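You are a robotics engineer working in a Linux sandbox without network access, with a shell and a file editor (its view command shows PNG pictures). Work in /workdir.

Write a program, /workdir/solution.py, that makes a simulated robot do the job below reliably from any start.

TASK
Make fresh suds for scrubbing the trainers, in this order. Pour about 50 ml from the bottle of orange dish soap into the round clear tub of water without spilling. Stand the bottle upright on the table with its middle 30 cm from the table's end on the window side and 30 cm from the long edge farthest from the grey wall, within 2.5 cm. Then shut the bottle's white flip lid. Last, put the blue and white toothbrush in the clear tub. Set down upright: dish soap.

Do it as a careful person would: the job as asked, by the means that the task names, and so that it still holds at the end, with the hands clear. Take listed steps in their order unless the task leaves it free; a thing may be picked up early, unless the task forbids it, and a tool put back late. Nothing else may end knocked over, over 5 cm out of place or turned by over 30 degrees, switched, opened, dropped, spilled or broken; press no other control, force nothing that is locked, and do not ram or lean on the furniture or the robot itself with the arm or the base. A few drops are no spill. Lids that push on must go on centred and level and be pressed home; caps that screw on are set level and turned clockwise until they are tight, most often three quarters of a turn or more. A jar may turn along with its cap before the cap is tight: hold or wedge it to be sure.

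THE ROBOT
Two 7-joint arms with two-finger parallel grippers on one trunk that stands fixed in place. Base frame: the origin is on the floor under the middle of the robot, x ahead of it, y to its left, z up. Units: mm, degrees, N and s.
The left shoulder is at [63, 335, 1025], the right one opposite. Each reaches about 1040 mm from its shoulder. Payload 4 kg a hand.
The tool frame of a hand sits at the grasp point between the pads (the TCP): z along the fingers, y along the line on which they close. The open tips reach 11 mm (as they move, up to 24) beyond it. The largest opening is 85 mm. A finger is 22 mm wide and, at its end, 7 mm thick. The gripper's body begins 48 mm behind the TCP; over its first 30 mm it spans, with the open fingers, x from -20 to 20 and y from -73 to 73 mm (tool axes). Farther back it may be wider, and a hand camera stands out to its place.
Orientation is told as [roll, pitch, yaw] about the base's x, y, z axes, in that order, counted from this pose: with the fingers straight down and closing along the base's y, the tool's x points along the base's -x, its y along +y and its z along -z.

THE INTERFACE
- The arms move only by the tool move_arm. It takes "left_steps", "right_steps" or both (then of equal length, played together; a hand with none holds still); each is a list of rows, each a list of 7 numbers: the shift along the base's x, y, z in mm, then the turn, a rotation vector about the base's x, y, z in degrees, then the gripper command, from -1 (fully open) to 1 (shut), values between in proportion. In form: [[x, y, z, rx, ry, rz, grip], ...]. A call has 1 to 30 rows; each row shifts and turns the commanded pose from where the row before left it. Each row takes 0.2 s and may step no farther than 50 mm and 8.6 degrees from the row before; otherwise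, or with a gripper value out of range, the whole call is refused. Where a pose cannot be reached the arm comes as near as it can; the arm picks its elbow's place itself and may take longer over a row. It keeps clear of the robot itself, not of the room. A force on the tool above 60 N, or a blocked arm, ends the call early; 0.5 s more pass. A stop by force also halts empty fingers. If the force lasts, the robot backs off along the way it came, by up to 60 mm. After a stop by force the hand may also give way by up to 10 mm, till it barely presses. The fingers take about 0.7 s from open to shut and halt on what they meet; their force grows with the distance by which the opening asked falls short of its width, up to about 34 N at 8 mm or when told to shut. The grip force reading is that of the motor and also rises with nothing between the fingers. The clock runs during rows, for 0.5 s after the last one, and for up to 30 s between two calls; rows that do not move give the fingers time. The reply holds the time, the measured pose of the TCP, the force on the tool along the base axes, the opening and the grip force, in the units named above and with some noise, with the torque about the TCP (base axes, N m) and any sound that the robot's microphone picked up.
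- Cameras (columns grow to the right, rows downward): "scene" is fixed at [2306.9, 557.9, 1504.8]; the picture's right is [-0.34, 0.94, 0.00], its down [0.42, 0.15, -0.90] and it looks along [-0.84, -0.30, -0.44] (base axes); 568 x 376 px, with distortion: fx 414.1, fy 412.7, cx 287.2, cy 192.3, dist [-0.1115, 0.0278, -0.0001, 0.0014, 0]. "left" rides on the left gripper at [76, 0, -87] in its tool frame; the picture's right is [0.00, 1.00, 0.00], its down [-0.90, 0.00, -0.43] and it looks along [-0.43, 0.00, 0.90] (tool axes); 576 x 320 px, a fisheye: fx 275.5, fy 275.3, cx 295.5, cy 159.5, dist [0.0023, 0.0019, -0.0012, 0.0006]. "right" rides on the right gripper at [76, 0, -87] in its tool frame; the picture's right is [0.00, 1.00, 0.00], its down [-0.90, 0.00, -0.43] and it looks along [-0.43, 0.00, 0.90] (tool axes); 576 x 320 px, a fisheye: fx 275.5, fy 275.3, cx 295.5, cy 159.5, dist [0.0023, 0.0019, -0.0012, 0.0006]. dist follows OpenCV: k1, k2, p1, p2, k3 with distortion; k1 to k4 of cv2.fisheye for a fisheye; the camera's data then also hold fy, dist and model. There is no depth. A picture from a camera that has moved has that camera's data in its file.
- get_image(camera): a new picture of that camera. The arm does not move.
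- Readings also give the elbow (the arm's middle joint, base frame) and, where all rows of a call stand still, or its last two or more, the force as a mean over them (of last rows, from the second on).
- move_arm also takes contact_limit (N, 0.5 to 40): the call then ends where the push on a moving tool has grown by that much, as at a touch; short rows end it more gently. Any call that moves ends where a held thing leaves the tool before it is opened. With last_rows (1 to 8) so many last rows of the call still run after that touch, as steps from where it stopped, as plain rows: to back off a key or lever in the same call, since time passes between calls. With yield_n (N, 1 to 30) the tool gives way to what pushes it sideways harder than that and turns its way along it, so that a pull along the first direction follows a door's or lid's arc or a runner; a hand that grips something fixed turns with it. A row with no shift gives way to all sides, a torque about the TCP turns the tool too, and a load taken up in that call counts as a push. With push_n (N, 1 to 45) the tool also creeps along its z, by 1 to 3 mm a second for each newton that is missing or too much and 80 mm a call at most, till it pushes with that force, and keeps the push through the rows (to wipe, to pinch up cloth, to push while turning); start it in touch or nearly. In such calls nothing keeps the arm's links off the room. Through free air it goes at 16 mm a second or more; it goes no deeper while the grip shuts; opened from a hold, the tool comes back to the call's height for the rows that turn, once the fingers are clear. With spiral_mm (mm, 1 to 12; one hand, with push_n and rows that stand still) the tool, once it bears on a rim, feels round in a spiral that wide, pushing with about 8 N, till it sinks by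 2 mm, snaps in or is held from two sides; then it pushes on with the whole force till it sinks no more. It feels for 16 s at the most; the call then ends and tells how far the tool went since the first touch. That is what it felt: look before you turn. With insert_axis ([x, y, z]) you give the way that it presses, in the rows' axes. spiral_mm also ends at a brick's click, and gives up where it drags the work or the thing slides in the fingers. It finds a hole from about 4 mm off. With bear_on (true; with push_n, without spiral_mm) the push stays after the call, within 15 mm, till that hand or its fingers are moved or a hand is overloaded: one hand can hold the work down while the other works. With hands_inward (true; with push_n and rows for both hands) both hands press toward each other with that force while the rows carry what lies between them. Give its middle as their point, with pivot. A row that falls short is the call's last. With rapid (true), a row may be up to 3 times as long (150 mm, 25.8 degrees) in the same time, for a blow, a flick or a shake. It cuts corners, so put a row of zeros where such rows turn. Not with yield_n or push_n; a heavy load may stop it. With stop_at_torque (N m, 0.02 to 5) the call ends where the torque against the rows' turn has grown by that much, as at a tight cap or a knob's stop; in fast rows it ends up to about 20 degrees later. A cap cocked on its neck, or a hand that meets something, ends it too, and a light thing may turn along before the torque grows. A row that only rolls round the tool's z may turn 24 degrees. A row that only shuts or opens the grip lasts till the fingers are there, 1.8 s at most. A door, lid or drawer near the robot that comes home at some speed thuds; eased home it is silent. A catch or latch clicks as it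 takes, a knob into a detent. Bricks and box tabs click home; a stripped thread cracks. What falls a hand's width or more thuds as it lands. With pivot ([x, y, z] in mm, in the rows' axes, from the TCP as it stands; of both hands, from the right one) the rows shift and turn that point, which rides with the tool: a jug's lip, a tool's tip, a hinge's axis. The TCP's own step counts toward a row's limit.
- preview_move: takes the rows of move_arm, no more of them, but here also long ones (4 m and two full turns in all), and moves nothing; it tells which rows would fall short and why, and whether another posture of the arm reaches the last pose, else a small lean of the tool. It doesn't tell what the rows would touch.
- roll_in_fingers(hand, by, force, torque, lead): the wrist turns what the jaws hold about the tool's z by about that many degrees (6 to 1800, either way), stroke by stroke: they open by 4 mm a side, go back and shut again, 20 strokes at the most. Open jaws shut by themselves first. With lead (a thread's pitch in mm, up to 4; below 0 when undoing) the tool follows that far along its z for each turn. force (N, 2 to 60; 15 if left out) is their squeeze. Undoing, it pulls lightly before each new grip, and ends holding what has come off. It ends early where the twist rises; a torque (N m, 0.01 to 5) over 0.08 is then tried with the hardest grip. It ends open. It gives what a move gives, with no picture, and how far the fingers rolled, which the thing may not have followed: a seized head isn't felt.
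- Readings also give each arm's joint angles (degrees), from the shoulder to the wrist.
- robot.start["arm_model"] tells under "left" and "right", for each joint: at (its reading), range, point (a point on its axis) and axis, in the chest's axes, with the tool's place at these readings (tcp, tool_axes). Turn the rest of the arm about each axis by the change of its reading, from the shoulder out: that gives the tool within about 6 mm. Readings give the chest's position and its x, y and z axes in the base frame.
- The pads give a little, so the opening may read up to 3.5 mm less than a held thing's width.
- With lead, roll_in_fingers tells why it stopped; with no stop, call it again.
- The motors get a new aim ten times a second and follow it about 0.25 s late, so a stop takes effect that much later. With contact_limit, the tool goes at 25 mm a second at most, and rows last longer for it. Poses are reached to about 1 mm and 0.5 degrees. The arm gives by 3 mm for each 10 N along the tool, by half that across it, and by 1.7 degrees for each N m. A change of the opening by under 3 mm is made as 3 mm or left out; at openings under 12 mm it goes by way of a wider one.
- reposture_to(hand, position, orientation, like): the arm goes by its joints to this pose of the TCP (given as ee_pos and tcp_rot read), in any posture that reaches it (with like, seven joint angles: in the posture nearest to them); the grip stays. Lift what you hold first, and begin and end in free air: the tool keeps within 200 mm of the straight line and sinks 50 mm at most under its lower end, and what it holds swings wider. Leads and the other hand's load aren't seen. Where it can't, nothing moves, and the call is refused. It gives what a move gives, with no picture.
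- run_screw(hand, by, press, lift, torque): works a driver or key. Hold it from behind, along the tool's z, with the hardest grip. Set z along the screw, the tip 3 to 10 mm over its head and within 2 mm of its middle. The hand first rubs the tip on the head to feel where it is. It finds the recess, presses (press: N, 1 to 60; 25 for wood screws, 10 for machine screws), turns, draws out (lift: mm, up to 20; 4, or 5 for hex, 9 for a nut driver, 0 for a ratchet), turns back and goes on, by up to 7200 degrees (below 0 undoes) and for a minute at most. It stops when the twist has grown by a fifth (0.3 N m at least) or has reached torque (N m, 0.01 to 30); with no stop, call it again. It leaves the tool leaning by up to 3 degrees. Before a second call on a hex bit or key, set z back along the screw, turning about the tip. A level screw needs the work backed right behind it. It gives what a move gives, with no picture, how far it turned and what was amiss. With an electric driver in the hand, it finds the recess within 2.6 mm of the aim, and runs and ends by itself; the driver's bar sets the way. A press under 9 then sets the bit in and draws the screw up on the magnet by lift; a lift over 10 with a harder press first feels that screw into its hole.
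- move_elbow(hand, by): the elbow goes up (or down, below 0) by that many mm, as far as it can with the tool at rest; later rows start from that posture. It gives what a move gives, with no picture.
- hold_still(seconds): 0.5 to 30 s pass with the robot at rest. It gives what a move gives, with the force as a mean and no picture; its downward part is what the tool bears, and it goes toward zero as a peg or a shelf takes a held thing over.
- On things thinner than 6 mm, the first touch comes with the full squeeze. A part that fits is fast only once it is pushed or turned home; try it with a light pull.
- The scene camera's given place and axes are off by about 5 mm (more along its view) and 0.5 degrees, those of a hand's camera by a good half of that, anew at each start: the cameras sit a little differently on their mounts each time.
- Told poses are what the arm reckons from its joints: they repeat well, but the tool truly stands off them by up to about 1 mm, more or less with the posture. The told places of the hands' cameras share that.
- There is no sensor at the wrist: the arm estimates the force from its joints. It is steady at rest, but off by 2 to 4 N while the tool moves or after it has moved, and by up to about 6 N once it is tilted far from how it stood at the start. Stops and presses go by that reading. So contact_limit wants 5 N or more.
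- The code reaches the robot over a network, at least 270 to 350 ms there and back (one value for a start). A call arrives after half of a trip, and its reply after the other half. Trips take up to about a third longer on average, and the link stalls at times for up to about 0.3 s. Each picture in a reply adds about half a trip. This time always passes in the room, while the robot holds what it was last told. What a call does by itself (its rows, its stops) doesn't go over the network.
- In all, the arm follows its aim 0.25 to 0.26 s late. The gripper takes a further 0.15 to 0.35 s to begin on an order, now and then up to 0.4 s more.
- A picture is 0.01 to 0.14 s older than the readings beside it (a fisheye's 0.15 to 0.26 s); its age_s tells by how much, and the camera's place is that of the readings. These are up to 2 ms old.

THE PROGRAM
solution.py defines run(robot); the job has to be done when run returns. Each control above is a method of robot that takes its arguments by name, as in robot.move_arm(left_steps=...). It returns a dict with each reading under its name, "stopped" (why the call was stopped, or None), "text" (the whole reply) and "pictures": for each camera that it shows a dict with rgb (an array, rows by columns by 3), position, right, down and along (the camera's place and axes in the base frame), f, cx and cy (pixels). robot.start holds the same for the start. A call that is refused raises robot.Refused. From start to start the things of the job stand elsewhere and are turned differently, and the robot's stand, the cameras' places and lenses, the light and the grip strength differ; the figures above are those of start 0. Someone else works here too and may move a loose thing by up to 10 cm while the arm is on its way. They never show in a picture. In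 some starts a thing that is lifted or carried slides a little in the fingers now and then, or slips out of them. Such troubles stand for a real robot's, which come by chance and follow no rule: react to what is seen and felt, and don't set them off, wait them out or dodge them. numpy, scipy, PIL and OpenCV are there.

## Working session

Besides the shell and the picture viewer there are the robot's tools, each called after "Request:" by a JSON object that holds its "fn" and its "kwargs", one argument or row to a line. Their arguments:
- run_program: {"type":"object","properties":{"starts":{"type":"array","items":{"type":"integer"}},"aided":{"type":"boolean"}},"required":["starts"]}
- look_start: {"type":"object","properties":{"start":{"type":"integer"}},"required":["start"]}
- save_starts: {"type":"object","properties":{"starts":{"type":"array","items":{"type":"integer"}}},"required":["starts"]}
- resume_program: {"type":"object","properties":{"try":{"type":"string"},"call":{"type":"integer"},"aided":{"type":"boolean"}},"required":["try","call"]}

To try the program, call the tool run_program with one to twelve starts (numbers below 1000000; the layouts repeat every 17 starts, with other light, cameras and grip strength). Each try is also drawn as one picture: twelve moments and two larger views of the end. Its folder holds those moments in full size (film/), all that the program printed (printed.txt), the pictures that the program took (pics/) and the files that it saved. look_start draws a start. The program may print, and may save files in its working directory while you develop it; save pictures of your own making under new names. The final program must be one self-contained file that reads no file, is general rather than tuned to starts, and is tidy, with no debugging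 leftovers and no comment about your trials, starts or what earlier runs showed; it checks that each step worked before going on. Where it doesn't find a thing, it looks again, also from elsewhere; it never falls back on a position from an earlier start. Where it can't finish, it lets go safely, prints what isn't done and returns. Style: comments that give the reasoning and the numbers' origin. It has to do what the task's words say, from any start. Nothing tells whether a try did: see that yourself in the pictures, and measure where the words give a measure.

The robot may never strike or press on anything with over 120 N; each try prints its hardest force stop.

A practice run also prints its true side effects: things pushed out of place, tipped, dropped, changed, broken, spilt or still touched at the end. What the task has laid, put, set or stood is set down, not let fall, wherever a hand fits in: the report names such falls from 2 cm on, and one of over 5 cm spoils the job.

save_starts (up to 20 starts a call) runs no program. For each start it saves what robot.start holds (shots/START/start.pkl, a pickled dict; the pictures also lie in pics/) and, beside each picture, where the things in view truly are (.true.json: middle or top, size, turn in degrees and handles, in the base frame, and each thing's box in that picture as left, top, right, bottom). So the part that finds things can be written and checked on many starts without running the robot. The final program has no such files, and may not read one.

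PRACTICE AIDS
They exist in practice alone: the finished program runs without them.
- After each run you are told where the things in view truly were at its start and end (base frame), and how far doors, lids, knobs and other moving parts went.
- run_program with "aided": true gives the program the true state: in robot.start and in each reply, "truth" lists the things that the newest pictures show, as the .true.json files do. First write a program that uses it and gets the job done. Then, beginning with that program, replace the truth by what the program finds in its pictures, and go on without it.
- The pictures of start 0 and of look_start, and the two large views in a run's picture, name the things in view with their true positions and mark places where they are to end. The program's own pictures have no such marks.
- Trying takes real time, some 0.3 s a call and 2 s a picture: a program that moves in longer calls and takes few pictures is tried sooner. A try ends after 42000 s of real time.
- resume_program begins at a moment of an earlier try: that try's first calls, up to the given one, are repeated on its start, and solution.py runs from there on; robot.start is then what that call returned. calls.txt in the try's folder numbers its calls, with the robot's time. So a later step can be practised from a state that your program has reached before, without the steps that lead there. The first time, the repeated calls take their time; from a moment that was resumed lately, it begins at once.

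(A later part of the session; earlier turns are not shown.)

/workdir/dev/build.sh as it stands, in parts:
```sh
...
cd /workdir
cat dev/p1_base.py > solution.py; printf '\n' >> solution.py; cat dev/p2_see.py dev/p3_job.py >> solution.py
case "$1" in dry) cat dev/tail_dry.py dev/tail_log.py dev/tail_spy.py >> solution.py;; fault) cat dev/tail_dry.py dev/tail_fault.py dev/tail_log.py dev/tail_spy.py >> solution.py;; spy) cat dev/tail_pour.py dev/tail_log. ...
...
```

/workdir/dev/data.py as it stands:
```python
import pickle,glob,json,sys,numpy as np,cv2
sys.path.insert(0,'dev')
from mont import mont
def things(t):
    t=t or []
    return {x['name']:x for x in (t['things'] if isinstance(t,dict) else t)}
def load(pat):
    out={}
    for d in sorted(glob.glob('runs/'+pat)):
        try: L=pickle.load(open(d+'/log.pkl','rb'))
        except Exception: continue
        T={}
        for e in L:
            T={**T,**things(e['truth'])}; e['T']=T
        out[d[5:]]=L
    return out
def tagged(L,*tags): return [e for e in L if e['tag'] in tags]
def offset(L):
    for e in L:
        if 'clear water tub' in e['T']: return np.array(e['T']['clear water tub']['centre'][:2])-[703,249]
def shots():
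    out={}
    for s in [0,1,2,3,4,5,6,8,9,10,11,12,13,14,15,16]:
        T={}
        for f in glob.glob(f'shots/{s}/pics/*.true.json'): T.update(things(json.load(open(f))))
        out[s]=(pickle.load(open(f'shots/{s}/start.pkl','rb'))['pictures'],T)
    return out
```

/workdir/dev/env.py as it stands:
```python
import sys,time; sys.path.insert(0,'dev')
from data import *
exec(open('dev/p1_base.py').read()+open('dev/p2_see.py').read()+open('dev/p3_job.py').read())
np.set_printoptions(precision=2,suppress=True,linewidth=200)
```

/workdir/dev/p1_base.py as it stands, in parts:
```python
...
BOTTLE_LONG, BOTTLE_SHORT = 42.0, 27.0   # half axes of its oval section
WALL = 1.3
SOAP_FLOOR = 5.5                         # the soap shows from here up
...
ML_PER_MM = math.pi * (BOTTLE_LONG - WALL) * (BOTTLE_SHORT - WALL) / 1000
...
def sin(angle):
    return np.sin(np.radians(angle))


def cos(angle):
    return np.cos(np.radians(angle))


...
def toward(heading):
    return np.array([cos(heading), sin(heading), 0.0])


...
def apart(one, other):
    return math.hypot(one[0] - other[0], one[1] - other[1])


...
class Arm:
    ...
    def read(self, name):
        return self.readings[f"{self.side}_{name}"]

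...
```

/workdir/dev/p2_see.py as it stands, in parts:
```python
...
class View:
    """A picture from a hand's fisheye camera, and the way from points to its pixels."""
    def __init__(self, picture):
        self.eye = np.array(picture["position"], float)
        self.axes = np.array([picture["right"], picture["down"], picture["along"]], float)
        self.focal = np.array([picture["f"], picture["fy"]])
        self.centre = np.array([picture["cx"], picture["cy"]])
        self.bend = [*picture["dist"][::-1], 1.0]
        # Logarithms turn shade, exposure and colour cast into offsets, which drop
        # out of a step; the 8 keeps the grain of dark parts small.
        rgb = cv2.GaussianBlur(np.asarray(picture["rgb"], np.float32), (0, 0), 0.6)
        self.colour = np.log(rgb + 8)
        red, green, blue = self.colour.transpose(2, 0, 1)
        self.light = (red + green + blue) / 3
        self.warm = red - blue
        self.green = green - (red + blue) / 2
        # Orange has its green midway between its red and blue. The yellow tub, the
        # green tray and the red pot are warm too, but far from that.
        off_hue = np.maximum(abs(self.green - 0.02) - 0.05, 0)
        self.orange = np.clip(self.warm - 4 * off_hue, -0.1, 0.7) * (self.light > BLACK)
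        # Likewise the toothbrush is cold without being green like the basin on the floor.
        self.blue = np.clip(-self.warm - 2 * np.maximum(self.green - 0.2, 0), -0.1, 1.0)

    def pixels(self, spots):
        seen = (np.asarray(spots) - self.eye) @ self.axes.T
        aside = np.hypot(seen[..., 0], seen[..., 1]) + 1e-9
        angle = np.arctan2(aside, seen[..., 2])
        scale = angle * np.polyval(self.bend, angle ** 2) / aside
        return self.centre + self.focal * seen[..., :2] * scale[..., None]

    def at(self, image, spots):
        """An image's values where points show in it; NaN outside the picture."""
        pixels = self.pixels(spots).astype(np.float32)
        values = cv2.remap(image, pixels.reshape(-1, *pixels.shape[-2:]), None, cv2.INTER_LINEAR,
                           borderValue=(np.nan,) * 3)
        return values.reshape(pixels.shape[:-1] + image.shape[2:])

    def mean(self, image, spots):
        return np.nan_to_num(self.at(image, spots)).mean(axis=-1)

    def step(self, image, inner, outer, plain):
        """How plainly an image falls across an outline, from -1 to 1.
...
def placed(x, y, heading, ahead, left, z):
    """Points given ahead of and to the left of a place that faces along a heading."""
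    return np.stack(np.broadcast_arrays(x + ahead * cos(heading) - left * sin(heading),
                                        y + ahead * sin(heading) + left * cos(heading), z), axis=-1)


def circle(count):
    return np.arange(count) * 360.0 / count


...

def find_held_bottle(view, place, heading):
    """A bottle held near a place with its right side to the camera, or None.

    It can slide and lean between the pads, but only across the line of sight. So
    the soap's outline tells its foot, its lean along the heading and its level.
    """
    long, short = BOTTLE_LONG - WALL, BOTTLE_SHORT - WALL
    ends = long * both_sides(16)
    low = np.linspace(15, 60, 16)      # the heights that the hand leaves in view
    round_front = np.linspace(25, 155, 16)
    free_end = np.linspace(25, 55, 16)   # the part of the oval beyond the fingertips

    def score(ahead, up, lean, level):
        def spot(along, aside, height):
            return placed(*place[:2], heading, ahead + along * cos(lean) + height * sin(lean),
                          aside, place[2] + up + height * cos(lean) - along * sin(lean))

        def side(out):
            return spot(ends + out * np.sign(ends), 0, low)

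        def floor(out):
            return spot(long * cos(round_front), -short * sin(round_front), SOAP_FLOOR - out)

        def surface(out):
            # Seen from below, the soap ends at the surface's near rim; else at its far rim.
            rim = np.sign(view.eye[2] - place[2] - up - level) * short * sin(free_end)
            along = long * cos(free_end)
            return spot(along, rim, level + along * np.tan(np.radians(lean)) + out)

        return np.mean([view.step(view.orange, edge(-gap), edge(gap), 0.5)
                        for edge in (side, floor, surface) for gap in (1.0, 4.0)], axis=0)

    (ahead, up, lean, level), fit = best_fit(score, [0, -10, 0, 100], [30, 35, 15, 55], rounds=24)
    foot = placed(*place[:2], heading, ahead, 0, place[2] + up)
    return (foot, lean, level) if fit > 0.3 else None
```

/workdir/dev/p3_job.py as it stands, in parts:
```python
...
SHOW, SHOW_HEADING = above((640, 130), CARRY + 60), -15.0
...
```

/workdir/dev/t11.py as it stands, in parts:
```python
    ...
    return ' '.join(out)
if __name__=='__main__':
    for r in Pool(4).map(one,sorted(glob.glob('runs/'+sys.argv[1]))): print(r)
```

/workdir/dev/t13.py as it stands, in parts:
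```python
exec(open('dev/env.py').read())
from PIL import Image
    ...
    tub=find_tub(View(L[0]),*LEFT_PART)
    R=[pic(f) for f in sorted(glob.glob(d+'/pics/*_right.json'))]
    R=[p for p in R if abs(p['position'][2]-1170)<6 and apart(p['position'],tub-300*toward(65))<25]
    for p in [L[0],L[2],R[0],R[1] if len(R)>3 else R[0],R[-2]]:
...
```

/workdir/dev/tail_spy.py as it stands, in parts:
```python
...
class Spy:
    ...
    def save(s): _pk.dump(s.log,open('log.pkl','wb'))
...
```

```bash
cd /workdir; cmp solution.py dev/final_v2.py && cmp solution.py runs/019_start122/solution.py && echo same; grep -n "open(\|pickle\|truth\|DEV\|sleep" solution.py; python3 dev/t11.py '019*' | sed 's/ bey [0-9.]* rows [0-9]* extra [0-9.]*s//g; s/lvl [0-9]* //g'; python3 - <<'E'
from PIL import Image
import glob
M=Image.new('RGB',(1320,800))
for i,d in enumerate(sorted(glob.glob('/workdir/runs/019*'))):
    l=Image.open(sorted(glob.glob(d+'/pics/*_left.png'))[-1]).convert('RGB').crop((190,10,410,210))
    r=Image.open(sorted(glob.glob(d+'/pics/*_right.png'))[-1]).convert('RGB').crop((186,10,406,230)).resize((200,200))
    M.paste(l,(440*(i%3),200*(i//3))); M.paste(r,(440*(i%3)+222,200*(i//3)))
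M.save('/workdir/dev/m.jpg',quality=90)
E
```

```text
same
019_start111 | aim 37.5 got 23.3 (0.62) slide 1 | aim 26.7 got 12.3 (0.46) slide 0 | aim 14.4 got 10.2 (0.71) slide 10 | aim 4.2 got 5.7 (1.37) slide 3
019_start112 | aim 37.5 got 19.6 (0.52) slide 1 | aim 30.4 got 21.3 (0.70) slide 10 | aim 9.2 got 6.4 (0.70) slide 13
019_start113 | aim 37.5 got 43.7 (1.16) slide 2 | aim 6.3 got 8.1 (1.27) slide 9
019_start114 | aim 37.5 got 35.5 (0.95) slide 0 | aim 14.5 got 13.2 (0.91) slide 0
019_start115 | aim 37.5 got 21.2 (0.56) slide 1 | aim 28.8 got 22.6 (0.79) slide 7 | aim 6.2 got 7.4 (1.20) slide -1
019_start116 | aim 37.5 got 15.3 (0.41) slide 1 | aim 34.7 got 17.2 (0.50) bey 5.1 rows 6 extra -0.1s slide 12 | aim 17.5 got 8.1 (0.46) slide 13 | aim 9.4 got 7.3 (0.78) slide 4
019_start117 | aim 37.5 got 36.6 (0.98) slide -0 | aim 13.4 got 12.9 (0.96) slide 0
019_start118 | aim 37.5 got 17.2 (0.46) slide 8 | aim 32.8 got 15.3 (0.47) slide 6 | aim 17.5 got 11.8 (0.68) slide 0 | aim 5.6 got 6.4 (1.13) slide 11
019_start119 | aim 37.5 got 24.6 (0.66) slide 1 | aim 25.4 got 17.5 (0.69) slide -0 | aim 7.8 got 6.0 (0.77) slide -0
019_start120 | aim 37.5 got -11.8 (-0.31) slide 7 | aim 37.5 got 62.9 (1.68) slide 22
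019_start121 | aim 37.5 got 7.1 (0.19) slide 5 | aim 37.5 got 17.6 (0.47) slide 13 | aim 25.3 got 10.5 (0.42) bey 5.0 rows 4 extra -0.0s slide 10 | aim 14.8 got 11.7 (0.79) slide 14
019_start122 | aim 37.5 got 24.0 (0.64) slide -1 | aim 26.0 got 12.2 (0.47) slide -0 | aim 13.8 got 12.7 (0.92) slide -0
```

View /workdir/dev/m.jpg

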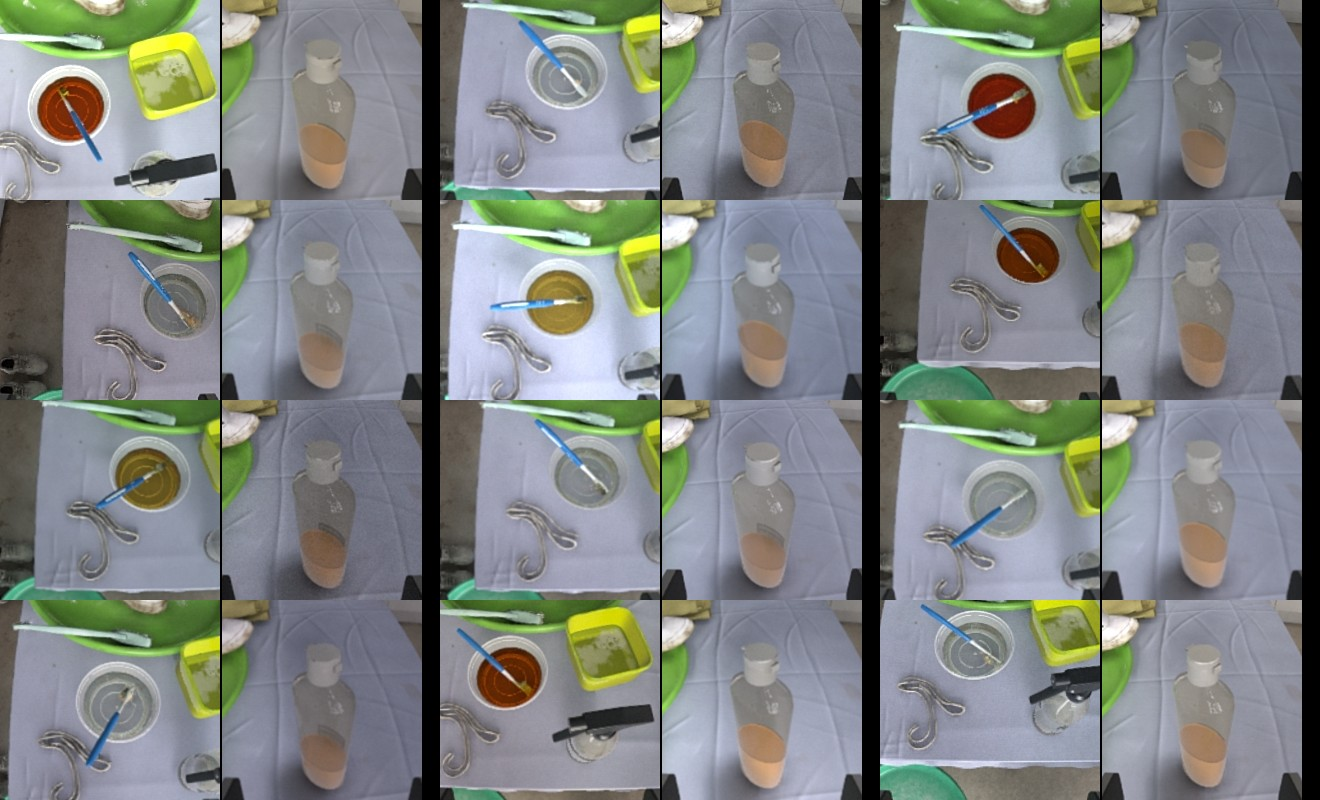

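View /workdir/runs/019_start112/film.png

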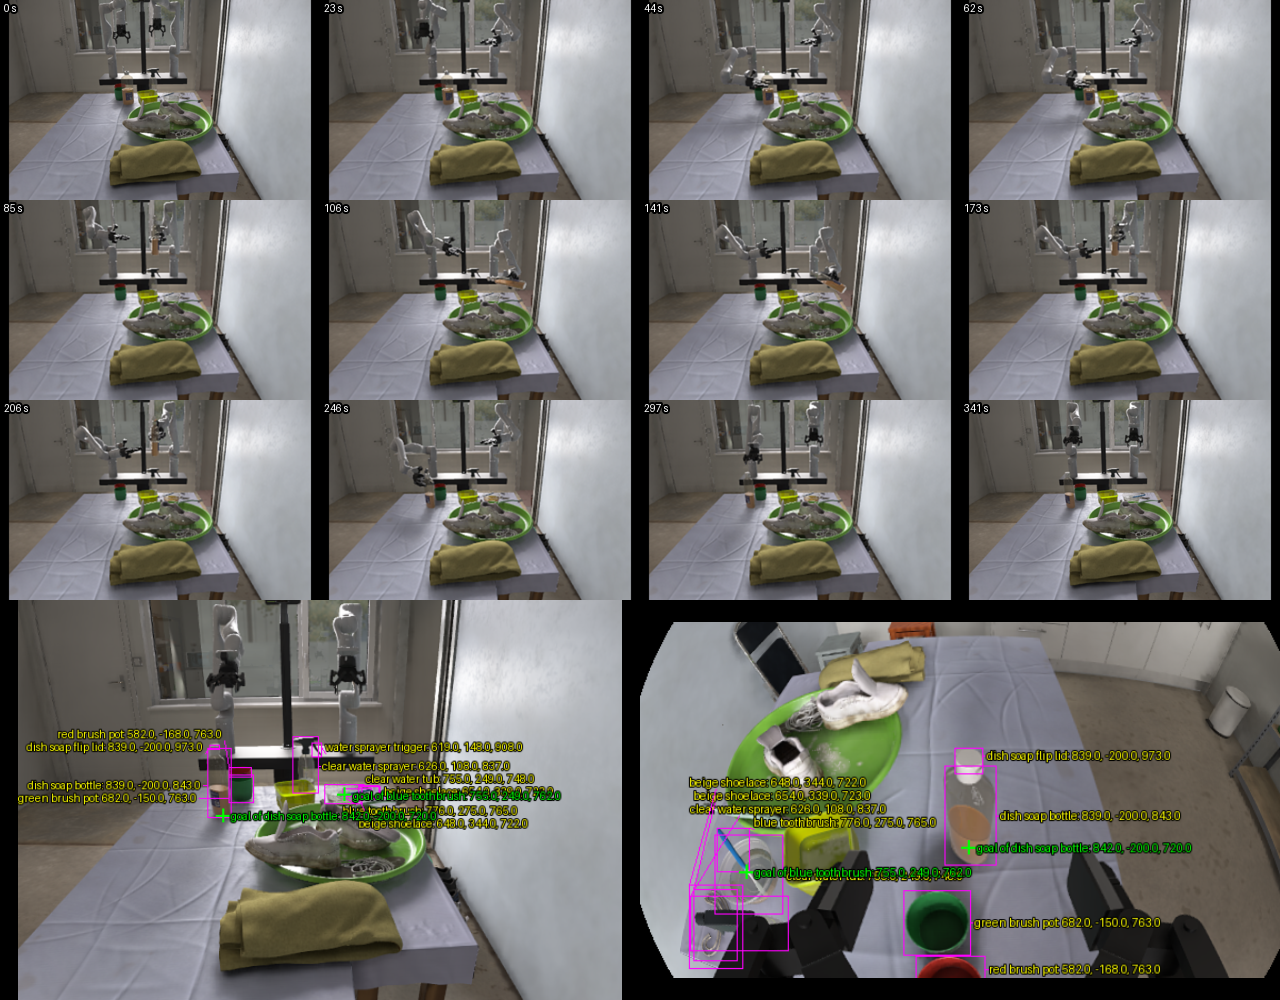

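```bash
cd /workdir; cat > dev/t14.py <<'E'
exec(open('dev/env.py').read())
from PIL import Image
_bf=best_fit; FITS=[]
def best_fit(*a,**k):
    r=_bf(*a,**k); FITS.append(round(r[1],2)); return r
def pic(f):
    d=json.load(open(f)); d['rgb']=np.array(Image.open(f[:-5]+'.png').convert('RGB')); return d
def shows(d):
    return [pic(f) for f in sorted(glob.glob(d+'/pics/*_right.json')) for p in [json.load(open(f))] if abs(p['along'][2])<0.35 and apart(p['position'],SHOW-230*toward(SHOW_HEADING+90))<10]
if __name__=='__main__':
  tiles=[]
  for s in sys.argv[1:]:
    for p in shows('runs/'+s):
        v=View(p); foot,lean,level=find_held_bottle(v,SHOW,SHOW_HEADING); print(s,foot,'lean %.1f level %.1f'%(lean,level),FITS[-1],'eye',v.eye[2]-foot[2])
        im=cv2.resize(p['rgb'],None,fx=2,fy=2,interpolation=cv2.INTER_CUBIC)
        for a in (-41,41):
            for h in (5.5,level+a*np.tan(np.radians(lean))):
                q=v.pixels(placed(*foot[:2],SHOW_HEADING,a*cos(lean)+h*sin(lean),0,foot[2]+h*cos(lean)-a*sin(lean)))*2+.5
                cv2.circle(im,tuple(q.astype(int).tolist()),3,(255,0,0),-1)
        t=im[120:560,440:760].copy(); cv2.putText(t,'%s %.1f'%(s[-3:],level),(5,20),0,.6,(255,255,0),2); tiles.append(t)
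  while len(tiles)%4: tiles.append(tiles[0]*0)
  cv2.imwrite('dev/m.jpg',np.vstack([np.hstack(tiles[i:i+4]) for i in range(0,len(tiles),4)])[...,::-1])
E
python3 dev/t14.py 019_start120 019_start121
```

```text
019_start120 [ 636.92  130.83 1061.53] lean 0.4 level 87.9 0.48 eye 77.07230162916767
019_start120 [ 642.26  129.39 1058.27] lean -3.1 level 91.5 0.54 eye 81.12955833979527
019_start120 [ 630.74  132.48 1043.36] lean 2.1 level 72.4 0.47 eye 95.2393434994658
019_start121 [ 641.87  129.5  1023.37] lean -3.2 level 112.2 0.43 eye 132.82922216879854
019_start121 [ 641.86  129.5  1060.14] lean -1.1 level 110.0 0.51 eye 95.66384411756076
019_start121 [ 647.29  128.05 1052.37] lean -4.4 level 104.7 0.49 eye 104.13103065144469
019_start121 [ 640.09  129.98 1054.95] lean 0.4 level 101.5 0.52 eye 101.054709707862
019_start121 [ 642.31  129.38 1051.17] lean -0.9 level 97.9 0.48 eye 104.82745435273591
```

View /workdir/dev/m.jpg

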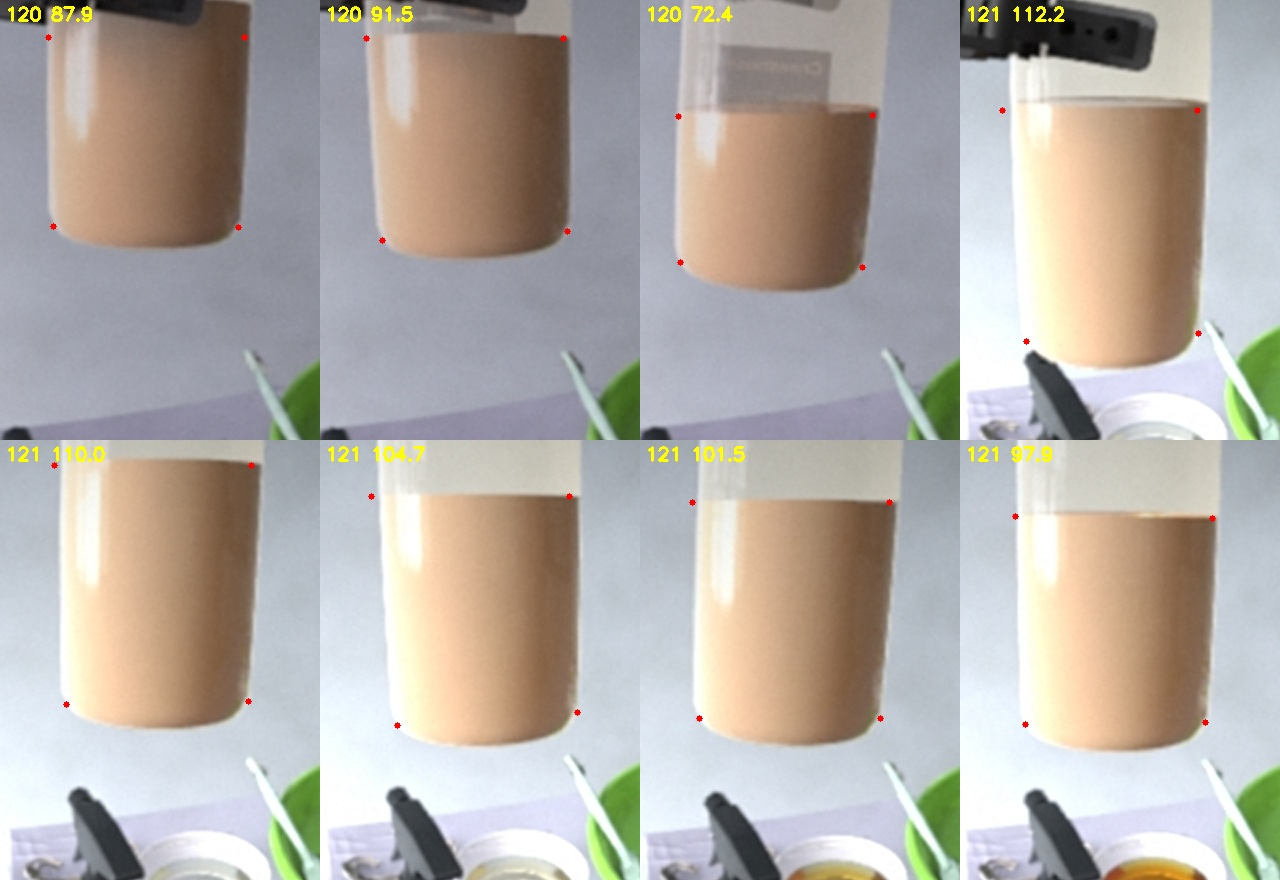

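```bash
cd /workdir
cat > dev/shows.py <<'E'
exec(open('dev/env.py').read())
from PIL import Image
import os
def pic(f):
    d=json.load(open(f)); d['rgb']=np.array(Image.open(f[:-5]+'.png').convert('RGB')); return d
def shows(d):
    return [pic(f) for f in sorted(glob.glob(d+'/pics/*_right.json')) for p in [json.load(open(f))] if abs(p['along'][2])<0.35 and apart(p['position'],SHOW-230*toward(SHOW_HEADING+90))<10]
ALL=[(os.path.basename(d).replace('_start','/'),k,p) for d in sorted(glob.glob('runs/01[4-9]*')+glob.glob('runs/02*')) for k,p in enumerate(shows(d))]
def rect(v,img,a=(-60,60),h=(-55,145),s=1.0):
    A,H=np.meshgrid(np.arange(a[0],a[1],s),np.arange(h[1],h[0],-s))
    return v.at(img,placed(*SHOW[:2],SHOW_HEADING,A,0,SHOW[2]+H))
E
cat > dev/t15.py <<'E'
exec(open('dev/shows.py').read())
print(len(ALL))
sel=[x for x in ALL if x[1]==0 and x[0][:3] in('018','019')]
T=[]
for n,k,p in sel:
    v=View(p); im=np.nan_to_num(rect(v,p['rgb'].astype(np.float32))).astype(np.uint8)
    w=np.clip((np.nan_to_num(rect(v,v.warm))+.2)/.9*255,0,255).astype(np.uint8)
    t=np.vstack([im,np.dstack([w]*3)]); cv2.putText(t,n[4:],(2,195),0,.5,(255,255,0),1); T.append(t)
cv2.imwrite('dev/m.jpg',cv2.resize(np.vstack([np.hstack(T[:10]),np.hstack(T[10:20])]),None,fx=1.2,fy=1.2)[...,::-1])
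E
python3 dev/t15.py
```

```text
141
```

View /workdir/dev/m.jpg

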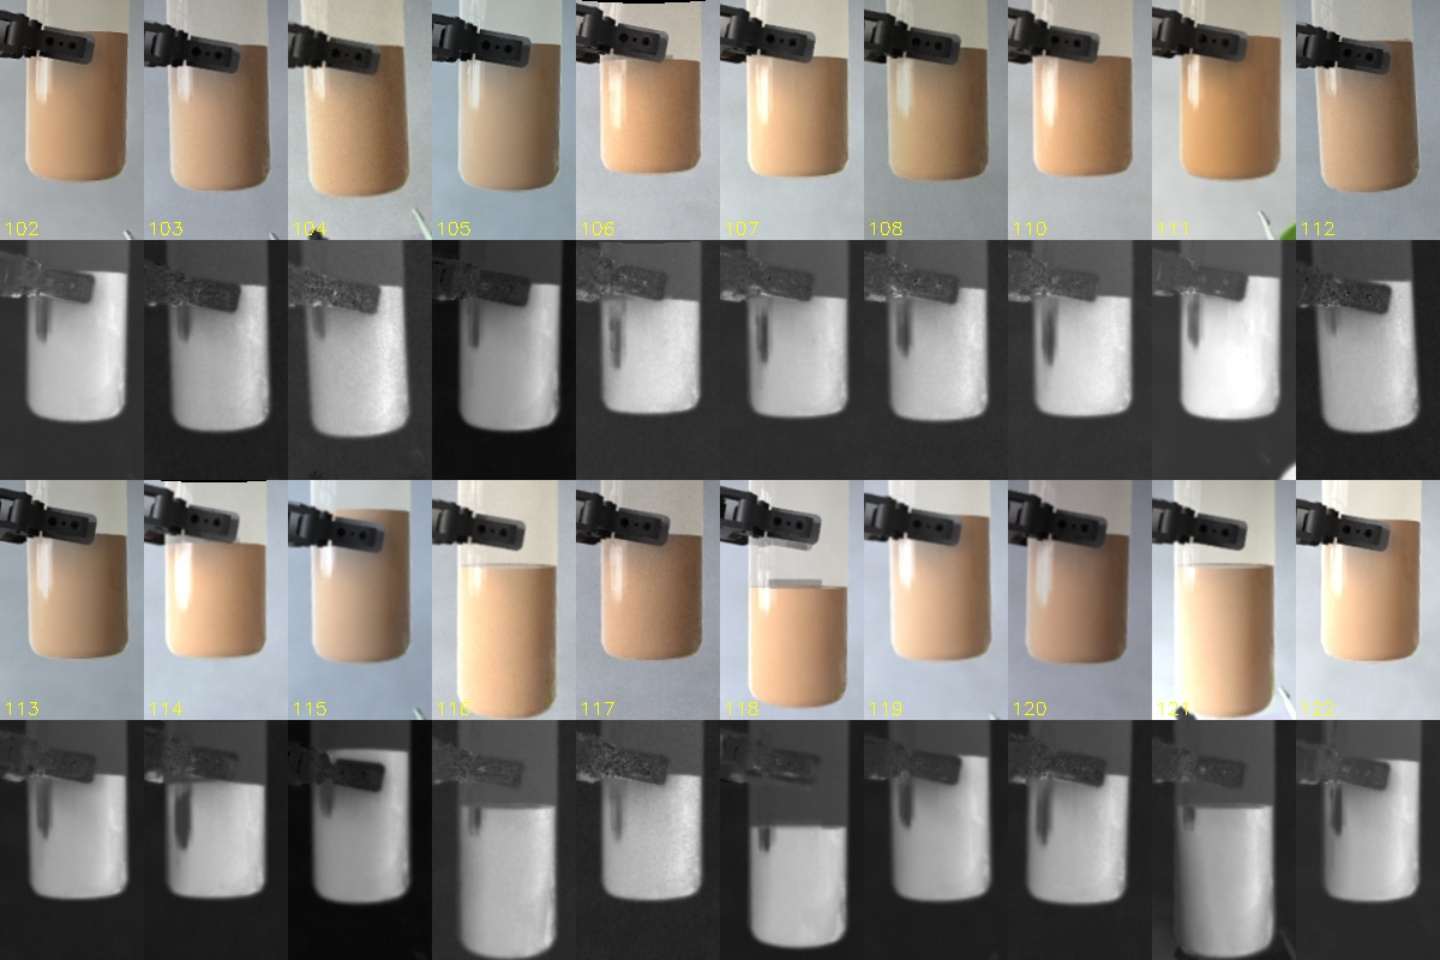

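```bash
cd /workdir
python3 - <<'E'
p='dev/p2_see.py'; s=open(p).read()
a="""        # Likewise the toothbrush is cold"""
s=s.replace(a,"""        # Held up before the wall, the soap may be as dark as a finger, but it is
        # the only warm thing there that isn't green or yellow.
        self.amber = np.clip(self.warm - 3 * np.maximum(self.green - 0.2, 0), -0.2, 0.9)
"""+a)
i=s.index("def find_held_bottle")
s=s[:i]+'''def find_held_bottle(view, place, heading):
    """The foot, lean and level of a bottle held near a place, or None.

    Its right side faces the camera. It can slide and lean between the pads, but only
    across the line of sight, so the soap's outline tells all three.
    """
    long, short = BOTTLE_LONG - WALL, BOTTLE_SHORT - WALL
    shares = np.linspace(0.15, 0.95, 16)
    round_front = np.linspace(25, 155, 16)
    free_end = np.linspace(20, 45, 16)   # the part of the oval beyond the fingertips

    def score(ahead, up, lean, level):
        def spot(along, aside, height):
            return placed(*place[:2], heading, ahead + along * cos(lean) + height * sin(lean),
                          aside, place[2] + up + height * cos(lean) - along * sin(lean))

        def far_side(out):
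            return spot(long + out, 0, level * shares)

        def near_side(out):   # the hand hides what is higher
            return spot(-long - out, 0, 60 * shares)

        def floor(out):
            return spot(long * cos(round_front), -short * sin(round_front), SOAP_FLOOR - out)

        def surface(out):
            # Seen from below, the soap ends at the surface's near rim; else at its far rim.
            rim = np.sign(view.eye[2] - place[2] - up - level) * short * sin(free_end)
            along = long * cos(free_end)
            return spot(along, rim, level + along * np.tan(np.radians(lean)) + out)

        # The wide gaps lead the search to the outline, the narrow one fixes it.
        return sum(weight * view.step(view.amber, edge(-gap), edge(gap), 0.6)
                   for weight, edge in ((0.3, far_side), (0.1, near_side), (0.3, floor), (0.3, surface))
                   for gap in (1.0, 2.0, 8.0)) / 3

    rough, _ = best_fit(score, [0, -25, 0, 100], [35, 60, 15, 55])
    (ahead, up, lean, level), fit = best_fit(score, rough, [3, 3, 3, 4], rounds=10)
    foot = placed(*place[:2], heading, ahead, 0, place[2] + up)
    return (foot, lean, level) if fit > 0.3 else None
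'''
open(p,'w').write(s)
E
cat > dev/t16.py <<'E'
exec(open('dev/shows.py').read())
from multiprocessing import Pool
import pickle
_bf=best_fit; FITS=[]
def best_fit(*a,**k):
    r=_bf(*a,**k); FITS.append(round(r[1],2)); return r
def direct(v):
    s=.25; A=np.arange(-70,70,s); H=np.arange(165,-95,-s)
    w=np.nan_to_num(rect(v,v.amber,(-70,70),(-95,165),s)); th=0.5*(np.percentile(w,88)+0.03)
    n,lab,st,_=cv2.connectedComponentsWithStats((w>th).astype(np.uint8)); m=lab==1+st[1:,4].argmax()
    rows=np.where(m.sum(1)>20)[0]; r=np.arange(rows[0]+30,rows[-1]-100)
    right=np.array([A[np.where(m[i])[0][-1]] for i in r]); k,b=np.polyfit(H[r],right,1)
    ez=v.eye[2]-SHOW[2]; D=apart(v.eye,SHOW)
    bot=H[rows[-1]]; cols=np.where(abs(A-(b+k*bot-41))<8)[0]; bot=np.mean([H[np.where(m[:,c])[0][-1]] for c in cols])
    top=H[rows[0]]; cols=np.where(abs(A-(b+k*top-9))<4)[0]; top=np.median([H[np.where(m[:,c])[0][0]] for c in cols])
    zb=ez+(bot-ez)*(D-25.5)/D; zt=ez+(top-ez)*(D-np.sign(top-ez)*16)/D
    return np.degrees(np.arctan(k)),(zt-zb)*np.hypot(1,k)+SOAP_FLOOR
def f(x):
    n,k,p=x; v=View(p); t=time.process_time(); r=find_held_bottle(v,SHOW,SHOW_HEADING); t=time.process_time()-t
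    return n,k,r,FITS[-1],direct(v),t,v.eye[2]
if __name__=='__main__':
    R=Pool(4).map(f,ALL); pickle.dump(R,open('dev/held.pkl','wb'))
    d=np.array([(r[2][2]-r[4][1],r[2][1]-r[4][0]) for r in R if r[2]]); print('none',sum(r[2] is None for r in R),'level diff',d[:,0].mean(),d[:,0].std(),'lean diff',d[:,1].mean(),d[:,1].std(),'fit',min(r[3] for r in R),'cpu',np.mean([r[5] for r in R]))
    for r in R:
        if r[2] and abs(r[2][2]-r[4][1]-d[:,0].mean())>1: print(r[0],r[1],'fit %.1f direct %.1f low %.0f lean %.1f %.1f'%(r[2][2],r[4][1],SHOW[2]-r[2][0][2],r[2][1],r[4][0]))
    by={}
    for r in R: by.setdefault(r[0],[]).append(r)
    print('dry repeat',[round(v[1][2][2]-v[0][2][2],1) for n,v in by.items() if n[:3] in('014','017') and len(v)>1])
    for n,v in by.items():
        if n[:3] in('015','018','019','020','021'): print(n,' '.join('%.1f'%r[2][2] for r in v),'| ml %.0f (direct %.0f)'%((v[0][2][2]-v[-1][2][2])*ML_PER_MM,(v[0][4][1]-v[-1][4][1])*ML_PER_MM),'low',[round(SHOW[2]-r[2][0][2]) for r in v])
E
python3 dev/t16.py
```

```text
none 0 level diff -0.4133962036296258 0.3852557577916904 lean diff -1.3816002153688574 0.4279190509597899 fit 0.43 cpu 0.5357048953333332
019/116 0 fit 112.6 direct 115.3 low 42 lean -1.1 0.3
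019/121 0 fit 112.3 direct 114.7 low 42 lean -2.0 -0.1
dry repeat [np.float64(0.5), np.float64(-0.1), np.float64(-0.2), np.float64(-0.1), np.float64(0.4), np.float64(-0.7), np.float64(0.4), np.float64(0.6), np.float64(0.1), np.float64(0.2), np.float64(0.9), np.float64(-0.0), np.float64(0.1), np.float64(-0.1), np.float64(0.4)]
015/0 94.1 82.1 82.3 81.9 79.6 79.0 79.4 | ml 48 (direct 49) low [4, 0, 0, 0, 1, 0, 1]
015/18 114.1 102.2 101.6 102.1 99.8 100.1 99.8 | ml 47 (direct 47) low [-2, 1, -1, 1, 0, 0, 0]
015/3 122.1 112.1 112.3 111.6 108.1 108.5 108.1 | ml 46 (direct 47) low [0, 14, 0, -1, 9, 0, -1]
015/31 115.8 104.6 105.5 104.8 101.4 101.8 101.3 | ml 48 (direct 47) low [6, -1, 0, 0, 0, 0, 0]
015/33 95.4 79.8 79.7 79.7 | ml 52 (direct 51) low [4, 4, 0, 0]
015/9 107.3 95.5 96.1 95.7 92.5 92.5 92.6 | ml 48 (direct 49) low [2, 12, 0, 0, 5, 0, 0]
018/102 116.2 109.4 102.0 | ml 47 (direct 47) low [0, 1, 0]
018/103 113.4 102.0 100.1 98.4 | ml 49 (direct 50) low [7, 20, 25, 3]
018/104 117.1 106.5 100.1 | ml 56 (direct 56) low [11, 2, 18]
018/105 114.2 103.6 99.5 | ml 48 (direct 48) low [7, 3, 13]
018/106 90.0 74.4 | ml 51 (direct 50) low [-3, 0]
018/107 94.5 85.6 76.5 | ml 59 (direct 59) low [-1, 0, 0]
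018/108 103.9 95.2 88.7 | ml 50 (direct 50) low [1, 0, 0]
018/110 94.3 78.6 | ml 52 (direct 51) low [-2, 0]
019/111 111.2 104.1 100.3 97.2 95.5 | ml 52 (direct 52) low [-1, 1, 0, 10, 3]
019/112 117.6 110.7 104.8 102.9 | ml 48 (direct 47) low [7, 1, 11, 13]
019/113 97.8 84.5 81.5 | ml 53 (direct 51) low [0, 2, 9]
019/114 90.1 79.3 75.2 | ml 49 (direct 48) low [0, 0, 0]
019/115 118.4 112.0 105.0 103.0 | ml 51 (direct 52) low [0, 1, 8, 0]
019/116 112.6 107.8 102.2 100.2 97.9 | ml 48 (direct 55) low [42, 1, 12, 13, 5]
019/117 98.1 87.1 83.1 | ml 49 (direct 51) low [1, 0, 0]
019/118 90.6 84.9 80.3 76.4 74.8 | ml 52 (direct 51) low [36, 8, 6, 0, 11]
019/119 113.0 105.6 100.4 98.5 | ml 48 (direct 49) low [0, 1, 0, 0]
019/120 101.1 91.6 76.6 | ml 81 (direct 83) low [4, 7, 22]
019/121 112.3 109.9 104.2 101.1 98.4 | ml 46 (direct 50) low [42, 5, 13, 10, 14]
019/122 110.2 103.1 99.2 95.5 | ml 48 (direct 48) low [1, -1, 0, 0]
```

```bash
cd /workdir
ls runs/019_start116/film | head -14; sed -n 14,32p runs/019_start116/calls.txt | tr '\n' ';'; python3 - <<'E'
from PIL import Image
import glob
M=Image.new('RGB',(1440,640))
for i,s in enumerate((116,118,121,122)):
    F=sorted(glob.glob(f'/workdir/runs/019_start{s}/film/*'))
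    for j,k in enumerate((2,3)):
        im=Image.open(F[k]).convert('RGB'); M.paste(im.crop((170,20,350,180)).resize((360,320),Image.BICUBIC),(360*i,320*j)); print(F[k][-28:],im.size)
M.save('/workdir/dev/m.jpg',quality=90)
E
```

```text
00_0s.png
01_23s.png
02_43s.png
03_65s.png
04_84s.png
05_109s.png
06_148s.png
07_175s.png
08_212s.png
09_257s.png
10_308s.png
11_357s.png
14 34.3 s move_arm;15 34.6 s get_image;16 37.8 s move_arm;17 38.1 s get_image;18 41.2 s move_arm;19 43.5 s move_arm;20 45.6 s move_arm;21 47.8 s move_arm;22 50.2 s move_arm;23 52.4 s move_arm;24 54.9 s move_arm;25 57.0 s move_arm;26 58.4 s move_arm;27 60.6 s move_arm;28 64.7 s move_arm;29 67.0 s move_arm;30 68.8 s hold_still;31 69.0 s get_image;32 72.2 s move_arm;019_start116/film/02_43s.png (640, 400)
019_start116/film/03_65s.png (640, 400)
019_start118/film/02_44s.png (640, 400)
019_start118/film/03_72s.png (640, 400)
019_start121/film/02_44s.png (640, 400)
019_start121/film/03_68s.png (640, 400)
019_start122/film/02_44s.png (640, 400)
019_start122/film/03_65s.png (640, 400)
```

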